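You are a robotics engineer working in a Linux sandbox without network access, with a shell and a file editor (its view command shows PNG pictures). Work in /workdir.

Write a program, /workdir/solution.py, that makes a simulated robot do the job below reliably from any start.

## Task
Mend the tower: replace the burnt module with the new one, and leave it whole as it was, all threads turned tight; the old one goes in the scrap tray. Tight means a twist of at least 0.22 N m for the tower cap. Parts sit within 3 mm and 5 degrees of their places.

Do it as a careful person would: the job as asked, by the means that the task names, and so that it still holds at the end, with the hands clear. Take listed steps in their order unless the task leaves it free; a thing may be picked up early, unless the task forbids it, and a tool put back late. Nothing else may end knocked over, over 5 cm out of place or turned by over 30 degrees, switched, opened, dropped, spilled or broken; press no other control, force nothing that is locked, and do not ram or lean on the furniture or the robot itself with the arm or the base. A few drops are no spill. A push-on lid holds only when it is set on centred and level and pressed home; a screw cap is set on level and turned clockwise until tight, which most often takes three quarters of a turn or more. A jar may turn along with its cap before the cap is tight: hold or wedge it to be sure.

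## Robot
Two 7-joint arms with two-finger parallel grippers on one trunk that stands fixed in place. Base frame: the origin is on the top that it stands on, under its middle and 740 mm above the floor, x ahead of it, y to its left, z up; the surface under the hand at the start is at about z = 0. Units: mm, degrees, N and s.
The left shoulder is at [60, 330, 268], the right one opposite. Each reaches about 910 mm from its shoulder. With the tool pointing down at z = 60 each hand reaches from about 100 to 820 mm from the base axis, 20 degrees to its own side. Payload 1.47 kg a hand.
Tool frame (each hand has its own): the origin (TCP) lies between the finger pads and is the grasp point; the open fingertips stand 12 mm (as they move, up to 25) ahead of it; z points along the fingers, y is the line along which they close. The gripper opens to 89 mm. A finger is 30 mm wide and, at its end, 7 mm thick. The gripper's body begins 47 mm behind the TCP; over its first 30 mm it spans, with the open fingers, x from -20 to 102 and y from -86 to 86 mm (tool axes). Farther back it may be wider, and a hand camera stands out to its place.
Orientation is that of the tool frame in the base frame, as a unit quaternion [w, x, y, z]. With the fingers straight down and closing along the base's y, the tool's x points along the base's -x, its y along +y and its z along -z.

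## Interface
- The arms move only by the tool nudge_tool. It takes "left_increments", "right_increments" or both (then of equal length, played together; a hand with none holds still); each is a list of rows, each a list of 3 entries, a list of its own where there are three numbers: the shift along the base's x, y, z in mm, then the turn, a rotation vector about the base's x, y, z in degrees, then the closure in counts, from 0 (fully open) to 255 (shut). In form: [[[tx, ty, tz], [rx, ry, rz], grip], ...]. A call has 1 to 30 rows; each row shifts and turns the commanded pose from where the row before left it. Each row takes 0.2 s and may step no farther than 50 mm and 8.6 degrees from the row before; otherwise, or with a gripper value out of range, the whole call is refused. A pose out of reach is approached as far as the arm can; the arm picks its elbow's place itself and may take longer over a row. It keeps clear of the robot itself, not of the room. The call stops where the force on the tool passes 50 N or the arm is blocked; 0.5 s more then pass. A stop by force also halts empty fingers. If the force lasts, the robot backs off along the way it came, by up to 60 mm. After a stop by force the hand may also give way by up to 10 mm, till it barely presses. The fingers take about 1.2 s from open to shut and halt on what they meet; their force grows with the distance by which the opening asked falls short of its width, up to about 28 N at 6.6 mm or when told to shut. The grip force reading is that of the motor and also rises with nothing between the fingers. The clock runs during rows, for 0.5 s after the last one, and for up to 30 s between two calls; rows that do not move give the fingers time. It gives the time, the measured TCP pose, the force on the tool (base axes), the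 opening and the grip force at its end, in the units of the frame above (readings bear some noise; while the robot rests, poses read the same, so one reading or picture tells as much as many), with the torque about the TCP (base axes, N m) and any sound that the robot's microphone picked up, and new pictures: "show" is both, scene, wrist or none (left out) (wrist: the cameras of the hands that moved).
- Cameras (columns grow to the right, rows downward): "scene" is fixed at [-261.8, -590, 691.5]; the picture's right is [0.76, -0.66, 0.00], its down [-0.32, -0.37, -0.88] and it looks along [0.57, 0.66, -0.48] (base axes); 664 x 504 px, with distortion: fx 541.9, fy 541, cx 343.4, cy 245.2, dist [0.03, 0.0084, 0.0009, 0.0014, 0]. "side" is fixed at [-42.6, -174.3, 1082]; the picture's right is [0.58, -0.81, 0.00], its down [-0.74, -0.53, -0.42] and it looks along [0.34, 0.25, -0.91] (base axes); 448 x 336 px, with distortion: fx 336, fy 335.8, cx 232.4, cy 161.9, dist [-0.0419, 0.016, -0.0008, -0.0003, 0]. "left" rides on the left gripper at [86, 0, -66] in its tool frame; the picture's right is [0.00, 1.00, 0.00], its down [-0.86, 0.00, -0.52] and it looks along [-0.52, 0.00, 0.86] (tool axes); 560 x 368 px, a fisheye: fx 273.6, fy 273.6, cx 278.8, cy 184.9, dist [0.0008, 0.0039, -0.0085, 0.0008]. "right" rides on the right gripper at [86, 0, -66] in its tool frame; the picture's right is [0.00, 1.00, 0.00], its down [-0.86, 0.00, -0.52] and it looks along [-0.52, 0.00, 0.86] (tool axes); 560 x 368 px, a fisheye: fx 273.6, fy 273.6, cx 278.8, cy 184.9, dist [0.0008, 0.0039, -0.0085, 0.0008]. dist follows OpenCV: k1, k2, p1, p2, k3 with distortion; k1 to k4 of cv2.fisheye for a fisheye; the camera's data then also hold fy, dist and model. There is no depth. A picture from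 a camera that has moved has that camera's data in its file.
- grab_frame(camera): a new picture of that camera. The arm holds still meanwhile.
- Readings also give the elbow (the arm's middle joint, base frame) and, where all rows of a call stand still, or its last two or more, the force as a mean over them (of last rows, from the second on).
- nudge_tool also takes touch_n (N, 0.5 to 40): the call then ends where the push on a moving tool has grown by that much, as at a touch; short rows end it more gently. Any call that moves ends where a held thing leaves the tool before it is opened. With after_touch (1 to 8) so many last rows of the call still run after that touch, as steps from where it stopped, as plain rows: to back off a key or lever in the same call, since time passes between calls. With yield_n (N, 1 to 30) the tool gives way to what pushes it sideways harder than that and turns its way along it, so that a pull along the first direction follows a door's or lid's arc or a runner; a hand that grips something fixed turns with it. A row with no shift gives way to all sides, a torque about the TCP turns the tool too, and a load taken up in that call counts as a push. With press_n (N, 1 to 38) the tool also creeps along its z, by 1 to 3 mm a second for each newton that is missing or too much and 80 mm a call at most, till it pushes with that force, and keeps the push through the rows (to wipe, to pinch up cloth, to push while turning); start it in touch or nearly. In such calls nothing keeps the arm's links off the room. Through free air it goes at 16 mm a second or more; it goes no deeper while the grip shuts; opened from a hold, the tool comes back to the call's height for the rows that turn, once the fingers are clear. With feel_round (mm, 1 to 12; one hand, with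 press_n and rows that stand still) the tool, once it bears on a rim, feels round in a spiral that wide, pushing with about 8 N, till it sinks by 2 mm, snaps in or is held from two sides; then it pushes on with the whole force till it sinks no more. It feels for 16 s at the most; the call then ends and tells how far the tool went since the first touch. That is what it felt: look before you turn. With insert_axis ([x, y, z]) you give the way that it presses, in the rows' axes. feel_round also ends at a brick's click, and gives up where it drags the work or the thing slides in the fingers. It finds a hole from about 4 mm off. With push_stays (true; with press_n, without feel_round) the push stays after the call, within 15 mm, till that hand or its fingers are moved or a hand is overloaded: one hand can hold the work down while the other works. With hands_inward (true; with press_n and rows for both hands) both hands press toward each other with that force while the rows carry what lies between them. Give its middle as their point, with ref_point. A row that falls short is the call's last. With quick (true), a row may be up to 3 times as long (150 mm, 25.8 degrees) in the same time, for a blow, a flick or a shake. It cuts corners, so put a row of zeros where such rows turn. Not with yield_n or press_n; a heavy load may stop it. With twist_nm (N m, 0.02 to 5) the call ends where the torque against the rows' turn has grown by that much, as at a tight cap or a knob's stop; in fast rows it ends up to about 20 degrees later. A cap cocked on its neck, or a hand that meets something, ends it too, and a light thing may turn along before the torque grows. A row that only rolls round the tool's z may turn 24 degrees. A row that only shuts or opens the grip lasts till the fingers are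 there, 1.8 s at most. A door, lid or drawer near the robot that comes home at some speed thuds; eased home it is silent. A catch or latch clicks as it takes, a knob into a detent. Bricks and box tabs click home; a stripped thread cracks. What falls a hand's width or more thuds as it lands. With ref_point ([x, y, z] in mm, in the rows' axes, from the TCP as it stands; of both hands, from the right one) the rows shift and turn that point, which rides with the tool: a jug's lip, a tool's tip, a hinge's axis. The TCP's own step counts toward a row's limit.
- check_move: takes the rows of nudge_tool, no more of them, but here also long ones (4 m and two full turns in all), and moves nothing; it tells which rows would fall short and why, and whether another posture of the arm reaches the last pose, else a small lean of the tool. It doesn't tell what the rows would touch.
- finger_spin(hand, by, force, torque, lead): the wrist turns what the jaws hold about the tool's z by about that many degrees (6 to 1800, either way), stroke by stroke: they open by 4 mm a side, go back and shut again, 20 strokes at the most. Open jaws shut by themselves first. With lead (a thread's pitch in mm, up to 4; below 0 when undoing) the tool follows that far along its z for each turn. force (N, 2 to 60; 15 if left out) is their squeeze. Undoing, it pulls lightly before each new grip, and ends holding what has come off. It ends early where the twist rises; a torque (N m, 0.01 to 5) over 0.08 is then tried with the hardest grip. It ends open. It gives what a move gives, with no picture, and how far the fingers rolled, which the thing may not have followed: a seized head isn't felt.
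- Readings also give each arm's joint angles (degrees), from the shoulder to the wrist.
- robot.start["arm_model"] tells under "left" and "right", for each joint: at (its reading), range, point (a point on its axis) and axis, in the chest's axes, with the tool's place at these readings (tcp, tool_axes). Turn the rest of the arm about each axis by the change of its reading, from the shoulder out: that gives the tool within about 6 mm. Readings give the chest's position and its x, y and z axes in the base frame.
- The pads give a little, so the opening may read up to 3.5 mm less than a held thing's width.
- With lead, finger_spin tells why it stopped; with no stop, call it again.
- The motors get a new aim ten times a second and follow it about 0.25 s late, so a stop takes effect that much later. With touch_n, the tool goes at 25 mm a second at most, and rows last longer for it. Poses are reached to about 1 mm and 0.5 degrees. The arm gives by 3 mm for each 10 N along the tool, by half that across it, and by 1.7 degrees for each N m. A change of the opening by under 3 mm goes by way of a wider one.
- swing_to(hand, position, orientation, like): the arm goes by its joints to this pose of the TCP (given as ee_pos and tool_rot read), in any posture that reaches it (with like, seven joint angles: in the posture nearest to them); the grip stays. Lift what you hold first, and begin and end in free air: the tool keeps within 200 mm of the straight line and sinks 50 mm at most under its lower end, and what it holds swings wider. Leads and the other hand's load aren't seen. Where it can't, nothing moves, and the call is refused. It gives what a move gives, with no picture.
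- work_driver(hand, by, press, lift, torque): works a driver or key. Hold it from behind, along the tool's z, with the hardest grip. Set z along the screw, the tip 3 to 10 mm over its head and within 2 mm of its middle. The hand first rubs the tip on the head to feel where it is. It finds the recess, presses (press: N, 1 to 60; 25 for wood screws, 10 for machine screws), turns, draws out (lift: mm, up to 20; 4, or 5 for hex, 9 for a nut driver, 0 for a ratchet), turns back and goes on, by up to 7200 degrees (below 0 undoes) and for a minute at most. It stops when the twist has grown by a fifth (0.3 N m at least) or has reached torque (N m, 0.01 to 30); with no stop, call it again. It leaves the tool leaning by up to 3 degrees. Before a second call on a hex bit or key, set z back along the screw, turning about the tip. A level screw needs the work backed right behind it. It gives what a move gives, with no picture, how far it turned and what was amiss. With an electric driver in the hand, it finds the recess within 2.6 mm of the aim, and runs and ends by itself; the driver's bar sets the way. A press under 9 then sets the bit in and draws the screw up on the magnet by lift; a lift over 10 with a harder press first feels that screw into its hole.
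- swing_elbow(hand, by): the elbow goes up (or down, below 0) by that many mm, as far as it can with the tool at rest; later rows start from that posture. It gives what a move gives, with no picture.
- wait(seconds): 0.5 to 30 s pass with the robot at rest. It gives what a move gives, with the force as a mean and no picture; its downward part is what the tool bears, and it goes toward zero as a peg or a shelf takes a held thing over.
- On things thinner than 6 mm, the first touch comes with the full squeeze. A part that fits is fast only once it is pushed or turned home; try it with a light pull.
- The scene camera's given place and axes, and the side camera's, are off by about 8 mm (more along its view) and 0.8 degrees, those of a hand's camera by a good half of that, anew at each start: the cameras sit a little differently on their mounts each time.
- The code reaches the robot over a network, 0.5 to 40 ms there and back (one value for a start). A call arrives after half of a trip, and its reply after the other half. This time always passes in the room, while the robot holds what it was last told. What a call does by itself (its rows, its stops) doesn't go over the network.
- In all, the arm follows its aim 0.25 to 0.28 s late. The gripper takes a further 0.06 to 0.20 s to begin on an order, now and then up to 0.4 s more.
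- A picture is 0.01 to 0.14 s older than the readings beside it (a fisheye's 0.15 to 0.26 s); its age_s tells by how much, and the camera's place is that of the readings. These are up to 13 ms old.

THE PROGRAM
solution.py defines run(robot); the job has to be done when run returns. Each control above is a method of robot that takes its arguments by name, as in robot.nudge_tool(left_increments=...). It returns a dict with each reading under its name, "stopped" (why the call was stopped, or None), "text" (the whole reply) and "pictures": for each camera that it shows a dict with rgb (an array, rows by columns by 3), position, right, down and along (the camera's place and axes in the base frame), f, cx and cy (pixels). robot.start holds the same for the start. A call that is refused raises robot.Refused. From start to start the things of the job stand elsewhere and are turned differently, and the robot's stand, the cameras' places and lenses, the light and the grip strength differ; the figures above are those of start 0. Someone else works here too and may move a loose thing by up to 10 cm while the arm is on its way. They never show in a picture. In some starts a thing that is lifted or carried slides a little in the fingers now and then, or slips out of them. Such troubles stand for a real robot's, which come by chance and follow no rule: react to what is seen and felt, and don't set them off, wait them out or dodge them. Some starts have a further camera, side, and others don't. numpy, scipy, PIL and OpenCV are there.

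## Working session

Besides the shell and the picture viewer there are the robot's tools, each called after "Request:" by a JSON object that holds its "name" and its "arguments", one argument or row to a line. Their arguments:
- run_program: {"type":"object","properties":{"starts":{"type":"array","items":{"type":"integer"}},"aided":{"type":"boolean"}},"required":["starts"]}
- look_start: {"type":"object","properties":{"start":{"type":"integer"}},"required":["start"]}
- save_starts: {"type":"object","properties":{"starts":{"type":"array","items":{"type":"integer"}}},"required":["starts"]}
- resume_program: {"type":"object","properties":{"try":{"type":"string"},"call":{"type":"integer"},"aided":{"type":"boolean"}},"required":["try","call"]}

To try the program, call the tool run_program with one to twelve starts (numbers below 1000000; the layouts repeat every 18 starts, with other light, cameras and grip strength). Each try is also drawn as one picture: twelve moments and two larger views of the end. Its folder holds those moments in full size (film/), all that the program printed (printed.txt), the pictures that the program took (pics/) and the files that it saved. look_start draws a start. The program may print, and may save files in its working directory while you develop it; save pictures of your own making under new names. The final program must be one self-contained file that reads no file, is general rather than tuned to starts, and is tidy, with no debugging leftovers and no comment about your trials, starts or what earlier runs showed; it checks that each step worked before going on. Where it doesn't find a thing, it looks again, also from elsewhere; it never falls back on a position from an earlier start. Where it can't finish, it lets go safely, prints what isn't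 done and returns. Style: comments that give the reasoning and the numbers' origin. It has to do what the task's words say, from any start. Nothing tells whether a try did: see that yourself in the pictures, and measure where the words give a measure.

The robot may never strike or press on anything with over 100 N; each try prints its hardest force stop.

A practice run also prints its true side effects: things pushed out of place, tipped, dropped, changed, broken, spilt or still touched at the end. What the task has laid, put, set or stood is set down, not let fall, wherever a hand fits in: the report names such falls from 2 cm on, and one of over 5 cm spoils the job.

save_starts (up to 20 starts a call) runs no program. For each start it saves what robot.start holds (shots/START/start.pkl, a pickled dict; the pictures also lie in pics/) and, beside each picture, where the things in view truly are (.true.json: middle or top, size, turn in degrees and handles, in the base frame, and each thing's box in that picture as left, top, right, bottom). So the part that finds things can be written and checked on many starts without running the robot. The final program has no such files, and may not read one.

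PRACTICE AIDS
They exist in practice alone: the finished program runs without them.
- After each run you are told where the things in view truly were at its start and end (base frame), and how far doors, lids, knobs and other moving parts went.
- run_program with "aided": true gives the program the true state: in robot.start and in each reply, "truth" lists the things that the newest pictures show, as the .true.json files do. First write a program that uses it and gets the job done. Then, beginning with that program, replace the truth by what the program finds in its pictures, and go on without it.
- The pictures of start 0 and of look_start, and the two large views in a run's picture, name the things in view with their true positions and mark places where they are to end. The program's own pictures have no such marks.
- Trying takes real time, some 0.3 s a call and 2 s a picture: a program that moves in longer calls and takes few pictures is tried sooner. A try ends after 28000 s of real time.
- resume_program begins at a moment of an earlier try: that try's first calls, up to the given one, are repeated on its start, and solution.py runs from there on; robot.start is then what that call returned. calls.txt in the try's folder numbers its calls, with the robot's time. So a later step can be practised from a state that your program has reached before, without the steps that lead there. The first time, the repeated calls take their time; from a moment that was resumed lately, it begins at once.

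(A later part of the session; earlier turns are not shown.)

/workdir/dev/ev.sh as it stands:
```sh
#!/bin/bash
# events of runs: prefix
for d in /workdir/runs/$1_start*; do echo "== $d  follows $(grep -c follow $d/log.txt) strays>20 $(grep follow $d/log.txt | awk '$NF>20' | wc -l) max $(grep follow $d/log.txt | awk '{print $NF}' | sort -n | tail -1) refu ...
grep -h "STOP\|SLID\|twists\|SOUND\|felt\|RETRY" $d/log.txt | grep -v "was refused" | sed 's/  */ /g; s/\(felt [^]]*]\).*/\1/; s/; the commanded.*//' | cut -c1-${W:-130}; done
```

View /workdir/v/m.png

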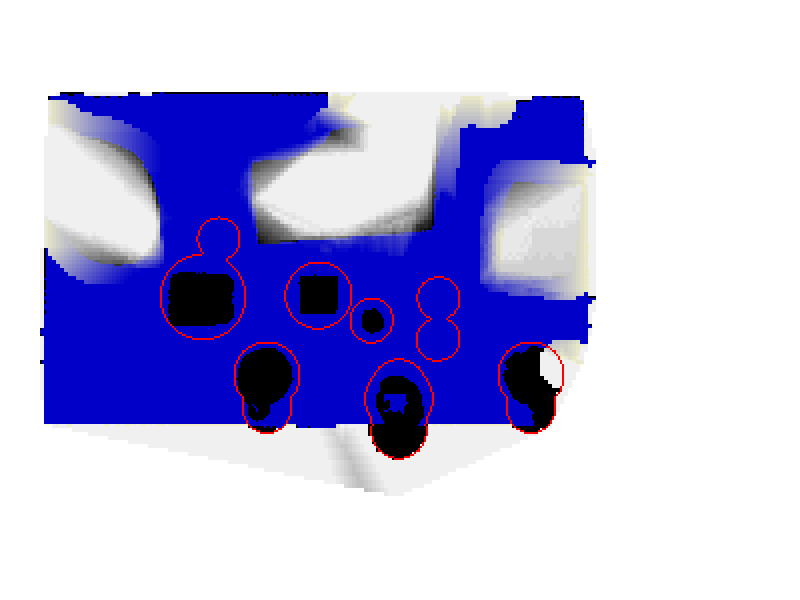

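Request:
{"name": "run_program", "arguments": {
  "starts": [5,10,11,12,14,15,16,17],
  "aided": true
}}

```text
start 5: the program ran to its end; ended at 651 s after 426 calls; force stops 0; side effects: none; picture: runs/019_start5/film.png
truly, at the start (base frame, mm): new module middle [343.0, -76.0, 19.0], turned -83.0 degrees; orange module middle [210.0, 200.0, 72.0], turned -90.0 degrees; red module middle [210.0, 200.0, 104.0], turned -90.0 degrees; tower cap middle [210.0, 200.0, 128.0], turned -90.0 degrees; burnt module middle [210.0, 200.0, 41.0], turned -90.0 degrees; scrap top [200.0, 490.0, 4.0], turned -90.0 degrees; tower leaflet middle [541.0, 278.0, 133.0], turned -89.0 degrees; hard hat middle [430.0, 720.0, 70.0], turned -70.0 degrees; scrap tray middle [200.0, 490.0, 15.0], turned -90.0 degrees
truly, at the end (base frame, mm): new module middle [210.0, 200.0, 41.0], turned -7.0 degrees; orange module middle [210.0, 200.0, 72.0], turned -60.0 degrees; red module middle [210.0, 200.0, 104.0], turned -160.0 degrees; tower cap middle [210.0, 200.0, 128.0], turned 130.0 degrees; burnt module middle [206.0, 495.0, 23.0], turned -60.0 degrees; scrap top [200.0, 490.0, 4.0], turned -90.0 degrees; scrap tray middle [200.0, 490.0, 15.0], turned -90.0 degrees; tower leaflet middle [541.0, 278.0, 133.0], turned -89.0 degrees; hard hat middle [430.0, 720.0, 70.0], turned -70.0 degrees
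The tower is mended.
sim 651 s, 426 calls, real 637 s, cpu 34 s

start 10: the program ran to its end; ended at 656 s after 402 calls; force stops 0; side effects: none; picture: runs/019_start10/film.png
truly, at the start (base frame, mm): new module middle [316.0, 192.0, 19.0], turned 140.0 degrees; orange module middle [210.0, 250.0, 72.0], turned -90.0 degrees; red module middle [210.0, 250.0, 104.0], turned -90.0 degrees; tower cap middle [210.0, 250.0, 128.0], turned -90.0 degrees; burnt module middle [210.0, 250.0, 41.0], turned -90.0 degrees; scrap top [200.0, 540.0, 4.0], turned -90.0 degrees; tower leaflet middle [493.0, 382.0, 133.0], turned -84.0 degrees; scrap tray middle [200.0, 540.0, 15.0], turned -90.0 degrees
truly, at the end (base frame, mm): new module middle [210.0, 250.0, 41.0], turned 140.0 degrees; orange module middle [210.0, 250.0, 72.0], turned -109.0 degrees; red module middle [210.0, 251.0, 104.0], turned -90.0 degrees; tower cap middle [210.0, 250.0, 128.0], turned 142.0 degrees; burnt module middle [201.0, 541.0, 23.0], turned -130.0 degrees; scrap top [200.0, 540.0, 4.0], turned -90.0 degrees; tower leaflet middle [493.0, 382.0, 133.0], turned -84.0 degrees; scrap tray middle [200.0, 540.0, 15.0], turned -90.0 degrees
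The tower is mended.
sim 656 s, 402 calls, real 651 s, cpu 47 s

start 11: the program ran to its end; ended at 1137 s after 579 calls; force stops 0; side effects: none; picture: runs/019_start11/film.png
truly, at the start (base frame, mm): new module middle [215.0, 120.0, 19.0], turned 175.0 degrees; orange module middle [260.0, 300.0, 72.0], turned -90.0 degrees; red module middle [260.0, 300.0, 104.0], turned -90.0 degrees; tower cap middle [260.0, 300.0, 128.0], turned -90.0 degrees; burnt module middle [260.0, 300.0, 41.0], turned -90.0 degrees; scrap top [250.0, 590.0, 4.0], turned -90.0 degrees; tower leaflet middle [513.0, 343.0, 133.0], turned -100.0 degrees; notebook middle [420.0, -250.0, 7.0], turned -96.0 degrees
truly, at the end (base frame, mm): new module middle [260.0, 300.0, 41.0], turned 176.0 degrees; orange module middle [259.0, 301.0, 73.0], turned -120.0 degrees; red module middle [259.0, 300.0, 105.0], turned -130.0 degrees; tower cap middle [-1.0, 199.0, 11.0], turned 138.0 degrees; burnt module middle [256.0, 595.0, 23.0], turned -20.0 degrees; scrap top [250.0, 590.0, 4.0], turned -90.0 degrees; tower leaflet middle [513.0, 343.0, 133.0], turned -100.0 degrees
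Trying again: the cap did not come to rest at the height expected.
Trying again: the cap did not come to rest at the height expected.
Trying again: the cap did not come to rest at the height expected.
Trying again: the cap did not come to rest at the height expected.
Trying again: the cap did not come to rest at the height expected.
Trying again: the cap did not come to rest at the height expected.
Trying again: the cap did not come to rest at the height expected.
Trying again: the cap did not come to rest at the height expected.
Trying again: the cap did not come to rest at the height expected.
Trying again: the cap did not come to rest at the height expected.
Trying again: the cap did not come to rest at the height expected.
Trying again: the cap did not come to rest at the height expected.
Trying again: the cap did not come to rest at the height expected.
Trying again: there is no place in reach for the cap.
Trying again: there is no place in reach for the cap.
Trying again: there is no place in reach for the cap.
Trying again: there is no place in reach for the cap.
Trying again: there is no place in reach for the cap.
Trying again: there is no place in reach for the cap.
Trying again: there is no place in reach for the cap.
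Trying again: there is no place in reach for the cap.
Trying again: there is no place in reach for the cap.
Trying again: there is no place in reach for the cap.
Trying again: there is no place in reach for the cap.
Trying again: there is no place in reach for the cap.
Trying again: there is no place in reach for the cap.
Trying again: there is no place in reach for the cap.
Trying again: there is no place in reach for the cap.
Trying again: there is no place in reach for the cap.
Trying again: there is no place in reach for the cap.
Stopped: fifteen attempts at one step failed. Not done: screw the cap on tight; look the finished work over.
sim 1137 s, 577 calls, real 1322 s, cpu 248 s

start 12: the program ran to its end; ended at 678 s after 417 calls; force stops 0; side effects: none; picture: runs/019_start12/film.png
truly, at the start (base frame, mm): new module middle [227.0, 180.0, 19.0], turned 147.0 degrees; orange module middle [400.0, 40.0, 72.0], turned 180.0 degrees; red module middle [400.0, 40.0, 104.0], turned -180.0 degrees; tower cap middle [400.0, 40.0, 128.0], turned -180.0 degrees; burnt module middle [400.0, 40.0, 41.0], turned 180.0 degrees; scrap top [690.0, 50.0, 4.0], turned 180.0 degrees; tower leaflet middle [438.0, -135.0, 133.0], turned -176.0 degrees
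truly, at the end (base frame, mm): new module middle [400.0, 40.0, 41.0], turned -103.0 degrees; orange module middle [400.0, 40.0, 72.0], turned -180.0 degrees; red module middle [401.0, 40.0, 104.0], turned 110.0 degrees; tower cap middle [400.0, 40.0, 128.0], turned -4.0 degrees; burnt module middle [695.0, 52.0, 23.0], turned -170.0 degrees; scrap top [690.0, 50.0, 4.0], turned -180.0 degrees; tower leaflet middle [438.0, -135.0, 133.0], turned -176.0 degrees
The tower is mended.
sim 678 s, 417 calls, real 636 s, cpu 32 s

start 14: the program ran to its end; ended at 667 s after 399 calls; force stops 0; side effects: none; picture: runs/019_start14/film.png
truly, at the start (base frame, mm): new module middle [269.0, -293.0, 19.0], turned 88.0 degrees; orange module middle [160.0, -200.0, 72.0], turned -90.0 degrees; red module middle [160.0, -200.0, 104.0], turned -90.0 degrees; tower cap middle [160.0, -200.0, 128.0], turned -90.0 degrees; burnt module middle [160.0, -200.0, 41.0], turned -90.0 degrees; scrap top [150.0, 90.0, 4.0], turned -90.0 degrees; tower leaflet middle [451.0, -314.0, 133.0], turned -84.0 degrees; scrap tray middle [150.0, 90.0, 15.0], turned -90.0 degrees; hard hat middle [380.0, 320.0, 70.0], turned -70.0 degrees
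truly, at the end (base frame, mm): new module middle [161.0, -200.0, 41.0], turned 8.0 degrees; orange module middle [160.0, -201.0, 72.0], turned -90.0 degrees; red module middle [160.0, -201.0, 104.0], turned -50.0 degrees; tower cap middle [160.0, -200.0, 128.0], turned 58.0 degrees; burnt module middle [150.0, 90.0, 23.0], turned -130.0 degrees; scrap top [150.0, 90.0, 4.0], turned -90.0 degrees; scrap tray middle [150.0, 90.0, 15.0], turned -90.0 degrees; tower leaflet middle [451.0, -314.0, 133.0], turned -84.0 degrees
Trying again: the burnt module is not where it was.
The tower is mended.
sim 667 s, 399 calls, real 637 s, cpu 54 s

start 15: the program ran to its end; ended at 623 s after 401 calls; force stops 0; side effects: none; picture: runs/019_start15/film.png
truly, at the start (base frame, mm): new module middle [191.0, 68.0, 19.0], turned -92.0 degrees; orange module middle [210.0, 150.0, 72.0], turned -90.0 degrees; red module middle [210.0, 150.0, 104.0], turned -90.0 degrees; tower cap middle [210.0, 150.0, 128.0], turned -90.0 degrees; burnt module middle [210.0, 150.0, 41.0], turned -90.0 degrees; scrap top [200.0, 440.0, 4.0], turned -90.0 degrees; tower leaflet middle [518.0, 87.0, 133.0], turned -71.0 degrees; scrap tray middle [200.0, 440.0, 15.0], turned -90.0 degrees; hard hat middle [430.0, 670.0, 70.0], turned -70.0 degrees
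truly, at the end (base frame, mm): new module middle [209.0, 150.0, 41.0], turned -52.0 degrees; orange module middle [209.0, 150.0, 72.0], turned 146.0 degrees; red module middle [209.0, 150.0, 104.0], turned -80.0 degrees; tower cap middle [210.0, 150.0, 128.0], turned -132.0 degrees; burnt module middle [191.0, 441.0, 23.0], turned -10.0 degrees; scrap top [200.0, 440.0, 4.0], turned -90.0 degrees; scrap tray middle [200.0, 440.0, 15.0], turned -90.0 degrees; tower leaflet middle [518.0, 87.0, 133.0], turned -71.0 degrees
Trying again: the robot refused the way.
The tower is mended.
sim 623 s, 400 calls, real 569 s, cpu 32 s

start 16: the program ran to its end; ended at 618 s after 386 calls; force stops 0; side effects: none; picture: runs/019_start16/film.png
truly, at the start (base frame, mm): new module middle [182.0, 16.0, 19.0], turned 148.0 degrees; orange module middle [260.0, 200.0, 72.0], turned -90.0 degrees; red module middle [260.0, 200.0, 104.0], turned -90.0 degrees; tower cap middle [260.0, 200.0, 128.0], turned -90.0 degrees; burnt module middle [260.0, 200.0, 41.0], turned -90.0 degrees; scrap top [250.0, 490.0, 4.0], turned -90.0 degrees; tower leaflet middle [539.0, 114.0, 133.0], turned -107.0 degrees; scrap tray middle [250.0, 490.0, 15.0], turned -90.0 degrees
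truly, at the end (base frame, mm): new module middle [260.0, 199.0, 41.0], turned 116.0 degrees; orange module middle [260.0, 199.0, 72.0], turned -105.0 degrees; red module middle [260.0, 200.0, 104.0], turned -45.0 degrees; tower cap middle [260.0, 200.0, 128.0], turned 83.0 degrees; burnt module middle [250.0, 495.0, 23.0], turned 6.0 degrees; scrap top [250.0, 490.0, 4.0], turned -90.0 degrees; tower leaflet middle [539.0, 114.0, 133.0], turned -107.0 degrees; scrap tray middle [250.0, 490.0, 15.0], turned -90.0 degrees; notebook middle [420.0, -350.0, 7.0], turned -96.0 degrees
Trying again: the orange module is not in the fingers.
Trying again: no hand can get at the orange module.
Trying again: no hand can get at the orange module.
The tower is mended.
sim 618 s, 386 calls, real 585 s, cpu 36 s

start 17: the program ran to its end; ended at 638 s after 407 calls; force stops 0; side effects: none; picture: runs/019_start17/film.png
truly, at the start (base frame, mm): new module middle [134.0, -91.0, 19.0], turned 84.0 degrees; orange module middle [260.0, 200.0, 72.0], turned -90.0 degrees; red module middle [260.0, 200.0, 104.0], turned -90.0 degrees; tower cap middle [260.0, 200.0, 128.0], turned -90.0 degrees; burnt module middle [260.0, 200.0, 41.0], turned -90.0 degrees; scrap top [250.0, 490.0, 4.0], turned -90.0 degrees; tower leaflet middle [537.0, 71.0, 133.0], turned -108.0 degrees; scrap tray middle [250.0, 490.0, 15.0], turned -90.0 degrees; hard hat middle [480.0, 720.0, 70.0], turned -70.0 degrees
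truly, at the end (base frame, mm): new module middle [260.0, 200.0, 41.0], turned 23.0 degrees; orange module middle [259.0, 200.0, 72.0], turned 11.0 degrees; red module middle [259.0, 200.0, 104.0], turned -60.0 degrees; tower cap middle [260.0, 200.0, 128.0], turned -9.0 degrees; burnt module middle [261.0, 490.0, 23.0], turned -139.0 degrees; scrap top [250.0, 490.0, 4.0], turned -90.0 degrees; tower leaflet middle [537.0, 71.0, 133.0], turned -108.0 degrees; scrap tray middle [250.0, 490.0, 15.0], turned -90.0 degrees
The tower is mended.
sim 638 s, 407 calls, real 597 s, cpu 30 s
```

```bash
cd /workdir; sed -i 's/grep -v "was refused"/grep -v "was refused\\|it sank and"/' dev/ev.sh; dev/ev.sh 019
```

```text
== /workdir/runs/019_start10  follows 44 strays>20 9 max 35.86 refused 0 short 0
[196 340s] grip burnt module drop 5.92 tip 5.27 share 0.39 open 49.5 SLID
[204 352s] grip burnt module drop -5.11 tip 6.32 share 0.44 open 49.5 SLID
[390 638s] twists [0.27 0.35 0.32 0.53 0.64]
== /workdir/runs/019_start11  follows 118 strays>20 26 max 77.99 refused 2 short 1
[316 538s] 86.01 felt [-0.26 -0.27 86.01]
[348 587s] grip cap drop 62.1 tip 9.18 share 0.34 open 50.0 SLID
[350 589s] grip cap drop 6.78 tip 8.53 share 0.52 open 50.0 SLID
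[361 611s] RETRY the cap did not come to rest at the height expected
[373 632s] RETRY the cap did not come to rest at the height expected
[385 655s] RETRY the cap did not come to rest at the height expected
[399 679s] RETRY the cap did not come to rest at the height expected
[416 710s] RETRY the cap did not come to rest at the height expected
[431 742s] RETRY the cap did not come to rest at the height expected
[443 768s] RETRY the cap did not come to rest at the height expected
[457 798s] RETRY the cap did not come to rest at the height expected
[470 826s] RETRY the cap did not come to rest at the height expected
[484 858s] RETRY the cap did not come to rest at the height expected
[501 893s] RETRY the cap did not come to rest at the height expected
[520 926s] RETRY the cap did not come to rest at the height expected
[538 960s] RETRY the cap did not come to rest at the height expected
[541 964s] RETRY there is no place in reach for the cap
[543 971s] RETRY there is no place in reach for the cap
[545 975s] RETRY there is no place in reach for the cap
[547 985s] RETRY there is no place in reach for the cap
[549 994s] RETRY there is no place in reach for the cap
[551 1005s] RETRY there is no place in reach for the cap
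[553 1015s] RETRY there is no place in reach for the cap
[555 1025s] RETRY there is no place in reach for the cap
[557 1035s] RETRY there is no place in reach for the cap
[559 1045s] RETRY there is no place in reach for the cap
[561 1055s] RETRY there is no place in reach for the cap
[563 1064s] RETRY there is no place in reach for the cap
[565 1074s] RETRY there is no place in reach for the cap
[567 1084s] RETRY there is no place in reach for the cap
[569 1094s] RETRY there is no place in reach for the cap
[571 1104s] RETRY there is no place in reach for the cap
[573 1115s] RETRY there is no place in reach for the cap
== /workdir/runs/019_start12  follows 38 strays>20 6 max 26.53 refused 0 short 0
[263 435s] 54.1 felt [-0.57 0.13 54.1 ]
[297 484s] 86.1 felt [ 0.68 -0.17 86.1 ]
[332 545s] 121.5 felt [ -0.37 0.88 121.5 ]
[399 650s] twists [0.44 0.53]
== /workdir/runs/019_start14  follows 40 strays>20 11 max 31.92 refused 0 short 0
[51 94s] RETRY the right arm found no clear route
[371 626s] twists [0.36 0.22 0.58 0.69]
[380 638s] RETRY the burnt module is not where it was
== /workdir/runs/019_start15  follows 50 strays>20 26 max 83.49 refused 1 short 0
[315 491s] RETRY the robot refused the way
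[342 532s] 121.6 felt [ 1.09 0.46 121.6 ]
[387 608s] twists [0.29 0.34 0.19 0.06 0.26 0.29 0.47 0.43]
== /workdir/runs/019_start16  follows 36 strays>20 17 max 41.63 refused 0 short 0
[140 242s] STOP nudge_tool stopped in row 12 (left hand): the held thing left the tool
[140 242s] SOUND heard: thud
[140 242s] RETRY the orange module is not in the fingers
[217 365s] 43.31 felt [-0.43 1.07 43.31]
[226 379s] RETRY no hand can get at the orange module
[229 382s] RETRY no hand can get at the orange module
[374 604s] twists [0.2 0.25 0.41 0.1 0.45]
== /workdir/runs/019_start17  follows 42 strays>20 21 max 68.73 refused 0 short 0
[233 378s] 47.09 felt [ 0.26 1.25 47.09]
[388 612s] twists [ 0.06 -0.1 0.32 0.38 0.41]
== /workdir/runs/019_start5  follows 45 strays>20 23 max 54.82 refused 0 short 0
[411 633s] twists [0.28 0.17 0.55 0.62]
```

```bash
cd /workdir && wc -l src/*.py && cat src/f_eyes.py
```

```text
   92 src/a_head.py
  364 src/b_see.py
  105 src/c_body.py
  115 src/d_room.py
  432 src/e_arm.py
  264 src/f_eyes.py
  445 src/g_job.py
 1817 total

# ------------------------------------------------------------------------------ keeping track

FAR_AIMS = [(-110, 0, 280), (-150, 0, 370), (-190, 0, 450)]  # where a thing looked at lies in the
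CLOSE_AIMS = [(0, 0, 70), (-50, 0, 85), (-110, 0, 110)]      # tool frame; later ones are fallbacks


class Scout:
    """Finds out where the things are, and keeps the room's map."""

    def __init__(self, robot):
        self.rig = Rig(robot)
        self.arms = [Arm(self.rig, side) for side in ("left", "right")]
        self.arm = self.arms[0]  # the one at work
        seats = LOWEST_SEAT + MODULE_STEP * np.arange(4)
        self.parts = [Part("burnt module", GREEN, seats[0]), Part("new module", GREEN, seats[0]),
                      Part("orange module", ORANGE, seats[1]), Part("red module", RED, seats[2]),
                      Part("cap", DARK, seats[3])]
        self.burnt, self.new, self.orange, self.red, self.cap = self.parts

        # Wherever the robot and the cameras are, with a little air round them, there is no wall.
        body = np.vstack([balls_of(MAST)] + [arm.balls(arm.posture[None])[0] for arm in self.arms])
        inside = body[:, None, :3] + (body[:, None, 3:] + 40) * toward(np.arange(0, 360, 45.0))
        cameras = [picture["position"] for picture in robot.start["pictures"].values()]
        self.room = Room(self.parts, np.vstack([inside.reshape(-1, 3), cameras]))
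        for ball in body[body[:, 2] < 140]:
            self.room.explain(ball, ball[3] + 15)
        self.pilot = Pilot(self.arms, self.room)
        self.looks = []  # points looked at, and from which direction

    def look(self, point, aims=FAR_AIMS, leans=(0, -15, 15), either_arm=True, exploring=False):
        """A hand camera's picture of a point, from another side than earlier looks there.

        Exploring, it seeks the side that clears the most doubt about the space round the point.
        """
        used = [side for seen, side in self.looks if np.linalg.norm(seen - point) < 50][-4:]

        def judge(lenses):
            sides = unit(lenses - point)
            costs = 4 * np.max([0.8 - np.linalg.norm(sides - side, axis=1) for side in used]
                               + [np.zeros(len(lenses))], axis=0)
            if exploring:
                gains = self.room.prospects(point, lenses)
                costs = costs / 2 + 8 * (1 - gains / max(gains.max(), 1))
            return costs

        station = self.pilot.viewpoint(self.arm, point, aims, leans, judge, not exploring)
        if either_arm and (station is None or station.cost > 6):  # changing arms takes long
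            station = cheapest([station, self.pilot.viewpoint(
                self.pilot.other(self.arm), point, aims, leans, lambda lenses: judge(lenses) + 3,
                not exploring)])
        if station is None:
            raise Retry("no hand can get a view of that place")
        self.pilot.arrive(station)
        if not self.arm.grip:
            self.arm = station.arm
        view = station.arm.view()
        self.looks.append((point, unit(view.position - point)))
        self.room.take_in(view)
        return view

    def explore(self, point):
        self.look(at_height(point, 20), leans=(-15, 0, 10, 20), exploring=True)

    def fixed_views(self):
        robot = self.rig.robot
        names = [name for name in ("scene", "side") if name in robot.start["pictures"]]
        return [View(robot.grab_frame(camera=name)["pictures"][name]) for name in names]

    def search(self, name, spot, views=(), near=None):
        """Find a thing with a hand camera aimed at it. spot(view) gives a score, a place and more.

        Hints from the given and the fixed pictures are followed up first, then the least seen
        parts of the table. Gives what spot gave, less the score.
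        """
        tried, hints = [], [spot(view)[:2] for view in views] + [(0.45, near)]
        for attempt in range(14):
            if attempt % 3 == 1:  # the arms have moved since, and may have uncovered it
                hints += [spot(view)[:2] for view in self.fixed_views()]
            open_hints = [(score - 0.3 * sum(flat_distance(point, t) < 60 for t in tried), point)
                          for score, point in hints if score > 0.25 and point is not None]
            score, point = best_of(open_hints)[:2]
            point = at_height(point if score > 0.1 else self.least_seen(tried), 20)
            tried.append(point)
            try:
                score, *found = spot(self.look(point))
            except Retry:
                continue
            dbg('search', name, point, score, found)
            # A plain view scores 0.7 or more; less has to do only when no better one turns up.
            if score > 0.65 - 0.01 * attempt and flat_distance(found[0], point) < 130:
                return found
            hints.append((score, found[0]))
        raise Trouble(f"the {name} cannot be found")

    def least_seen(self, tried):
        """The place on the table within reach that is farthest from where a hand has looked."""
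        bases = [arm.shoulder for arm in self.arms]
        cells = FLOOR[ndimage.binary_closing(self.room.bare, iterations=20)]
        cells = cells[np.min([flat_distance(cells, base) for base in bases], 0) < 650]
        if not len(cells):
            raise Trouble("the table cannot be seen")
        apart = np.min([flat_distance(cells, point) for point in tried + bases], 0)
        return cells[np.argmax(np.minimum(apart, 300) - 0.2 * flat_distance(cells, [0, 0]))]

    def spot_part(self, view, part, axes):
        """The best score, foot and axis for a part that rests somewhere with one of some axes."""
        room = self.room
        others = [other.centre for other in self.parts
                  if other.place in ("table", "tray") and other is not part] + [room.tower]
        points = [point for point in patches(view, part.colour, part.height / 2 + 3)
                  if min(flat_distance(others, point)) > 35
                  and (room.in_tray(point) or table_around(view, point, 42) > 0.3)]
        if part.place != "lost":  # shadows may join its patch to the fingers'
            points.append(part.centre)
        return best_of([fit_resting([view], part, at_height(point, room.floor_at(point)), axis)
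                        for point in points for axis in axes])

    def find_tray(self, views=()):
        self.note_tray(*self.search("scrap tray", spot_tray, views, self.room.tray))

    def note_tray(self, middle, yaw):
        self.room.tray, self.room.tray_yaw = middle, yaw
        self.room.explain(middle, np.hypot(*TRAY_SIZE[:2]) / 2)

    def note_tower(self, foot, parts):
        self.room.tower = foot
        self.room.explain(foot, PLATE_RADIUS)
        for part in parts:
            part.place, part.foot, part.axis = "rod", at_height(foot, part.seat), UP

    def note_part(self, part, foot, axis):
        part.foot, part.axis = foot, axis
        part.place = "tray" if self.room.in_tray(part.centre) else "table"
        self.room.explain(part.centre, RADIUS + 10)

    def on_rod(self):
        return [part for part in self.parts if part.place == "rod"]

    def survey(self):
        """Find the things, and see the table round them from several sides."""
        for arm in self.arms:  # up and away from whatever stands unseen below
            arm.closure, arm.clear_height = OPEN, Room.TALLEST + 70
            arm.go(at_height(arm.position, max(arm.position[2], arm.clear_height)))
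        views = [View(picture) for picture in self.rig.robot.start["pictures"].values()]
        for view in views:
            self.room.take_in(view)
        stack = [self.burnt, self.orange, self.red, self.cap]
        foot, _ = self.search("tower", lambda view: spot_tower(view, stack_shape(stack)), views)
        self.note_tower(foot, stack)
        for _ in range(2):
            with suppress(Retry):
                views.append(self.look(at_height(foot, 20)))
        self.find_tray(views)
        self.note_part(self.new, *self.search(
            self.new.name, lambda view: self.spot_part(view, self.new, [UP]), views))
        for site in (foot, self.new.foot, self.room.tray) * 2:
            # The camera swings round the hand on a radius of 120 mm, 110 mm over what it holds.
            dbg('room at', site, self.room.openness(at_height(site, 150)))
            if self.room.openness(at_height(site, 150)) < 135:
                with suppress(Retry):
                    self.explore(site)

    def calibrate(self, part):
        """Measure the hand camera's mount, and with it exactly where the part or its tower is."""
        stack = self.on_rod() if part.place == "rod" else []
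        shape, foot = (stack_shape(stack), self.room.tower) if stack else (part.shape, part.foot)
        colours, point = [band[3] for band in shape], at_height(part.centre, 120 if stack else 25)
        # A shift along the camera's axis shows only in what lies far from the picture's middle.
        views = [self.look(point, np.add(CLOSE_AIMS, aside), leans, either_arm=False)
                 for aside, leans in (((0, 0, 0), (0, -10)), ((20, 110, 0), (0, -10)),
                                      ((20, -110, 0), (0, -10)), ((70, 0, 0), (0, 10)),
                                      ((0, 0, 0), (LEAN, 20)))]
        guess = np.mean([fit_pose([view], shape, foot, part.axis, colours, LEVEL, doubt=16)[0]
                         for view in views], axis=0)
        mount, foot, share = fit_mount(views, shape, guess, part.axis, colours)
        dbg('calib', self.arm.side, mount, foot, share)
        if share < 0.5:
            part.place = "rod" if stack else "lost"
            raise Retry("the close pictures do not agree with each other")
        self.arm.mount = mount
        if stack:
            self.note_tower(foot, stack)
        else:
            self.note_part(part, foot, part.axis)

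    def refresh(self, part):
        """Look at a loose part from where the hand is; tells how far it is from where it was."""
        before = part.foot
        score, foot, axis = self.spot_part(self.arm.view(), part, [part.axis])
        dbg('refresh', part.name, score, foot, axis, before)
        if score < (0.2 if part.place == "tray" else 0.55) or flat_distance(foot, before) > 120:
            part.place = "lost"
            raise Retry(f"the {part.name} is not where it was")
        self.note_part(part, foot, axis)
        return flat_distance(foot, before)

    def spot_on_rod(self, view, part):
        """Note a part as on the rod, in its seat or caught at the thread, if the view shows it."""
        shape, colour, found = part.shape, part.colour, []
        for height in (part.seat, ROD_TOP - 14, ROD_TOP - 7):
            foot = at_height(self.room.tower, height)
            foot = fit_pose([view], shape, foot, UP, [colour], UP[None], doubt=5)[0]
            found.append((likeness(view, shape, foot, UP, colour)
                          + match_edges(view, shape, foot, UP, [colour], 3)[3], foot))
        score, foot = best_of(found)[:2]
        dbg('on rod?', part.name, score, foot[2] - part.seat)
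        if score < (1.45 if part is self.cap else 0.8):  # a bare spigot is dark too: up to 1.25
            return False
        self.note_tower(self.room.tower, [part])
        if foot[2] > part.seat + 3.5:  # one picture tells the height to 3 mm
            part.foot = foot
        return True

    def find_again(self, part):
        """Find a part that has slipped or been moved, and see which way up it is."""
        if flat_distance(part.foot, self.room.tower) < 40:
            if self.spot_on_rod(self.look(at_height(self.room.tower, 120), CLOSE_AIMS), part):
                return
        axes = [UP, -UP, *toward(np.arange(0, 360, 45.0))]
        self.note_part(part, *self.search(
            part.name, lambda view: self.spot_part(view, part, axes), near=part.foot))
        try:
            views = [self.look(part.centre, CLOSE_AIMS) for _ in range(2)]
        except Retry:  # out of a hand's reach for now; the far picture has to do
            return
        point = at_height(part.centre, self.room.floor_at(part.centre))
        score, *pose = best_of([fit_resting(views, part, point, axis) for axis in axes])
        dbg('found again', part.name, score, pose)
        if score < 0.4:
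            part.place = "lost"
            raise Retry(f"what seemed to be the {part.name} is something else")
        self.note_part(part, *pose)

    def has_slid(self, view):
        """Whether the hand's view shows its part elsewhere than thought; the grip then follows."""
        self.check_hold()
        grip, tcp, axes = self.arm.grip, self.arm.position, self.arm.orientation
        part, colours, found = grip.part, (grip.part.colour, DARK), []
        # Between flat pads a part can slide down, and tip about the tool's y. What seems to be
        # a shift along the line of sight or across the pads is the camera's error, or soot.
        ways = np.array([unit(part.centre - view.position), axes[:, 1], -UP])
        for drop in range(0, 36, 7):
            pose = fit_pose([view], part.shape, part.foot - drop * UP, part.axis, colours,
                            ways, ways[1:2], doubt=6)
            found.append((outline_share(view, part.shape, *pose, colours), *pose))
        share, foot, axis = best_of(found)
        drop = np.linalg.lstsq(ways.T, foot - part.foot, rcond=0.1)[0][2]
        # What is left of the mount's error makes a part seem up to 3 mm and 4 degrees off.
        slid = share > 0.3 and (abs(drop) > 5 or angle(axis, part.axis) > 7)
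        dbg('grip', part.name, 'drop', drop, 'tip', angle(axis, part.axis), 'share', share, 'open', self.arm.read('opening'), 'SLID' * bool(slid))
        if slid:
            grip.foot, grip.axis, grip.slid = (part.foot - drop * UP - tcp) @ axes, axis @ axes, True
        return slid

    def check_hold(self):
        """Tell the height of the held part's foot, or raise if the fingers have lost it."""
        arm, part = self.arm, self.arm.grip.part
        part.foot = arm.position + arm.orientation @ arm.grip.foot
        part.axis = arm.orientation @ arm.grip.axis
        if not arm.holds_part():
            part.place, arm.grip = "lost", None
            raise Retry(f"the {part.name} is not in the fingers")
        return part.foot[2]
```

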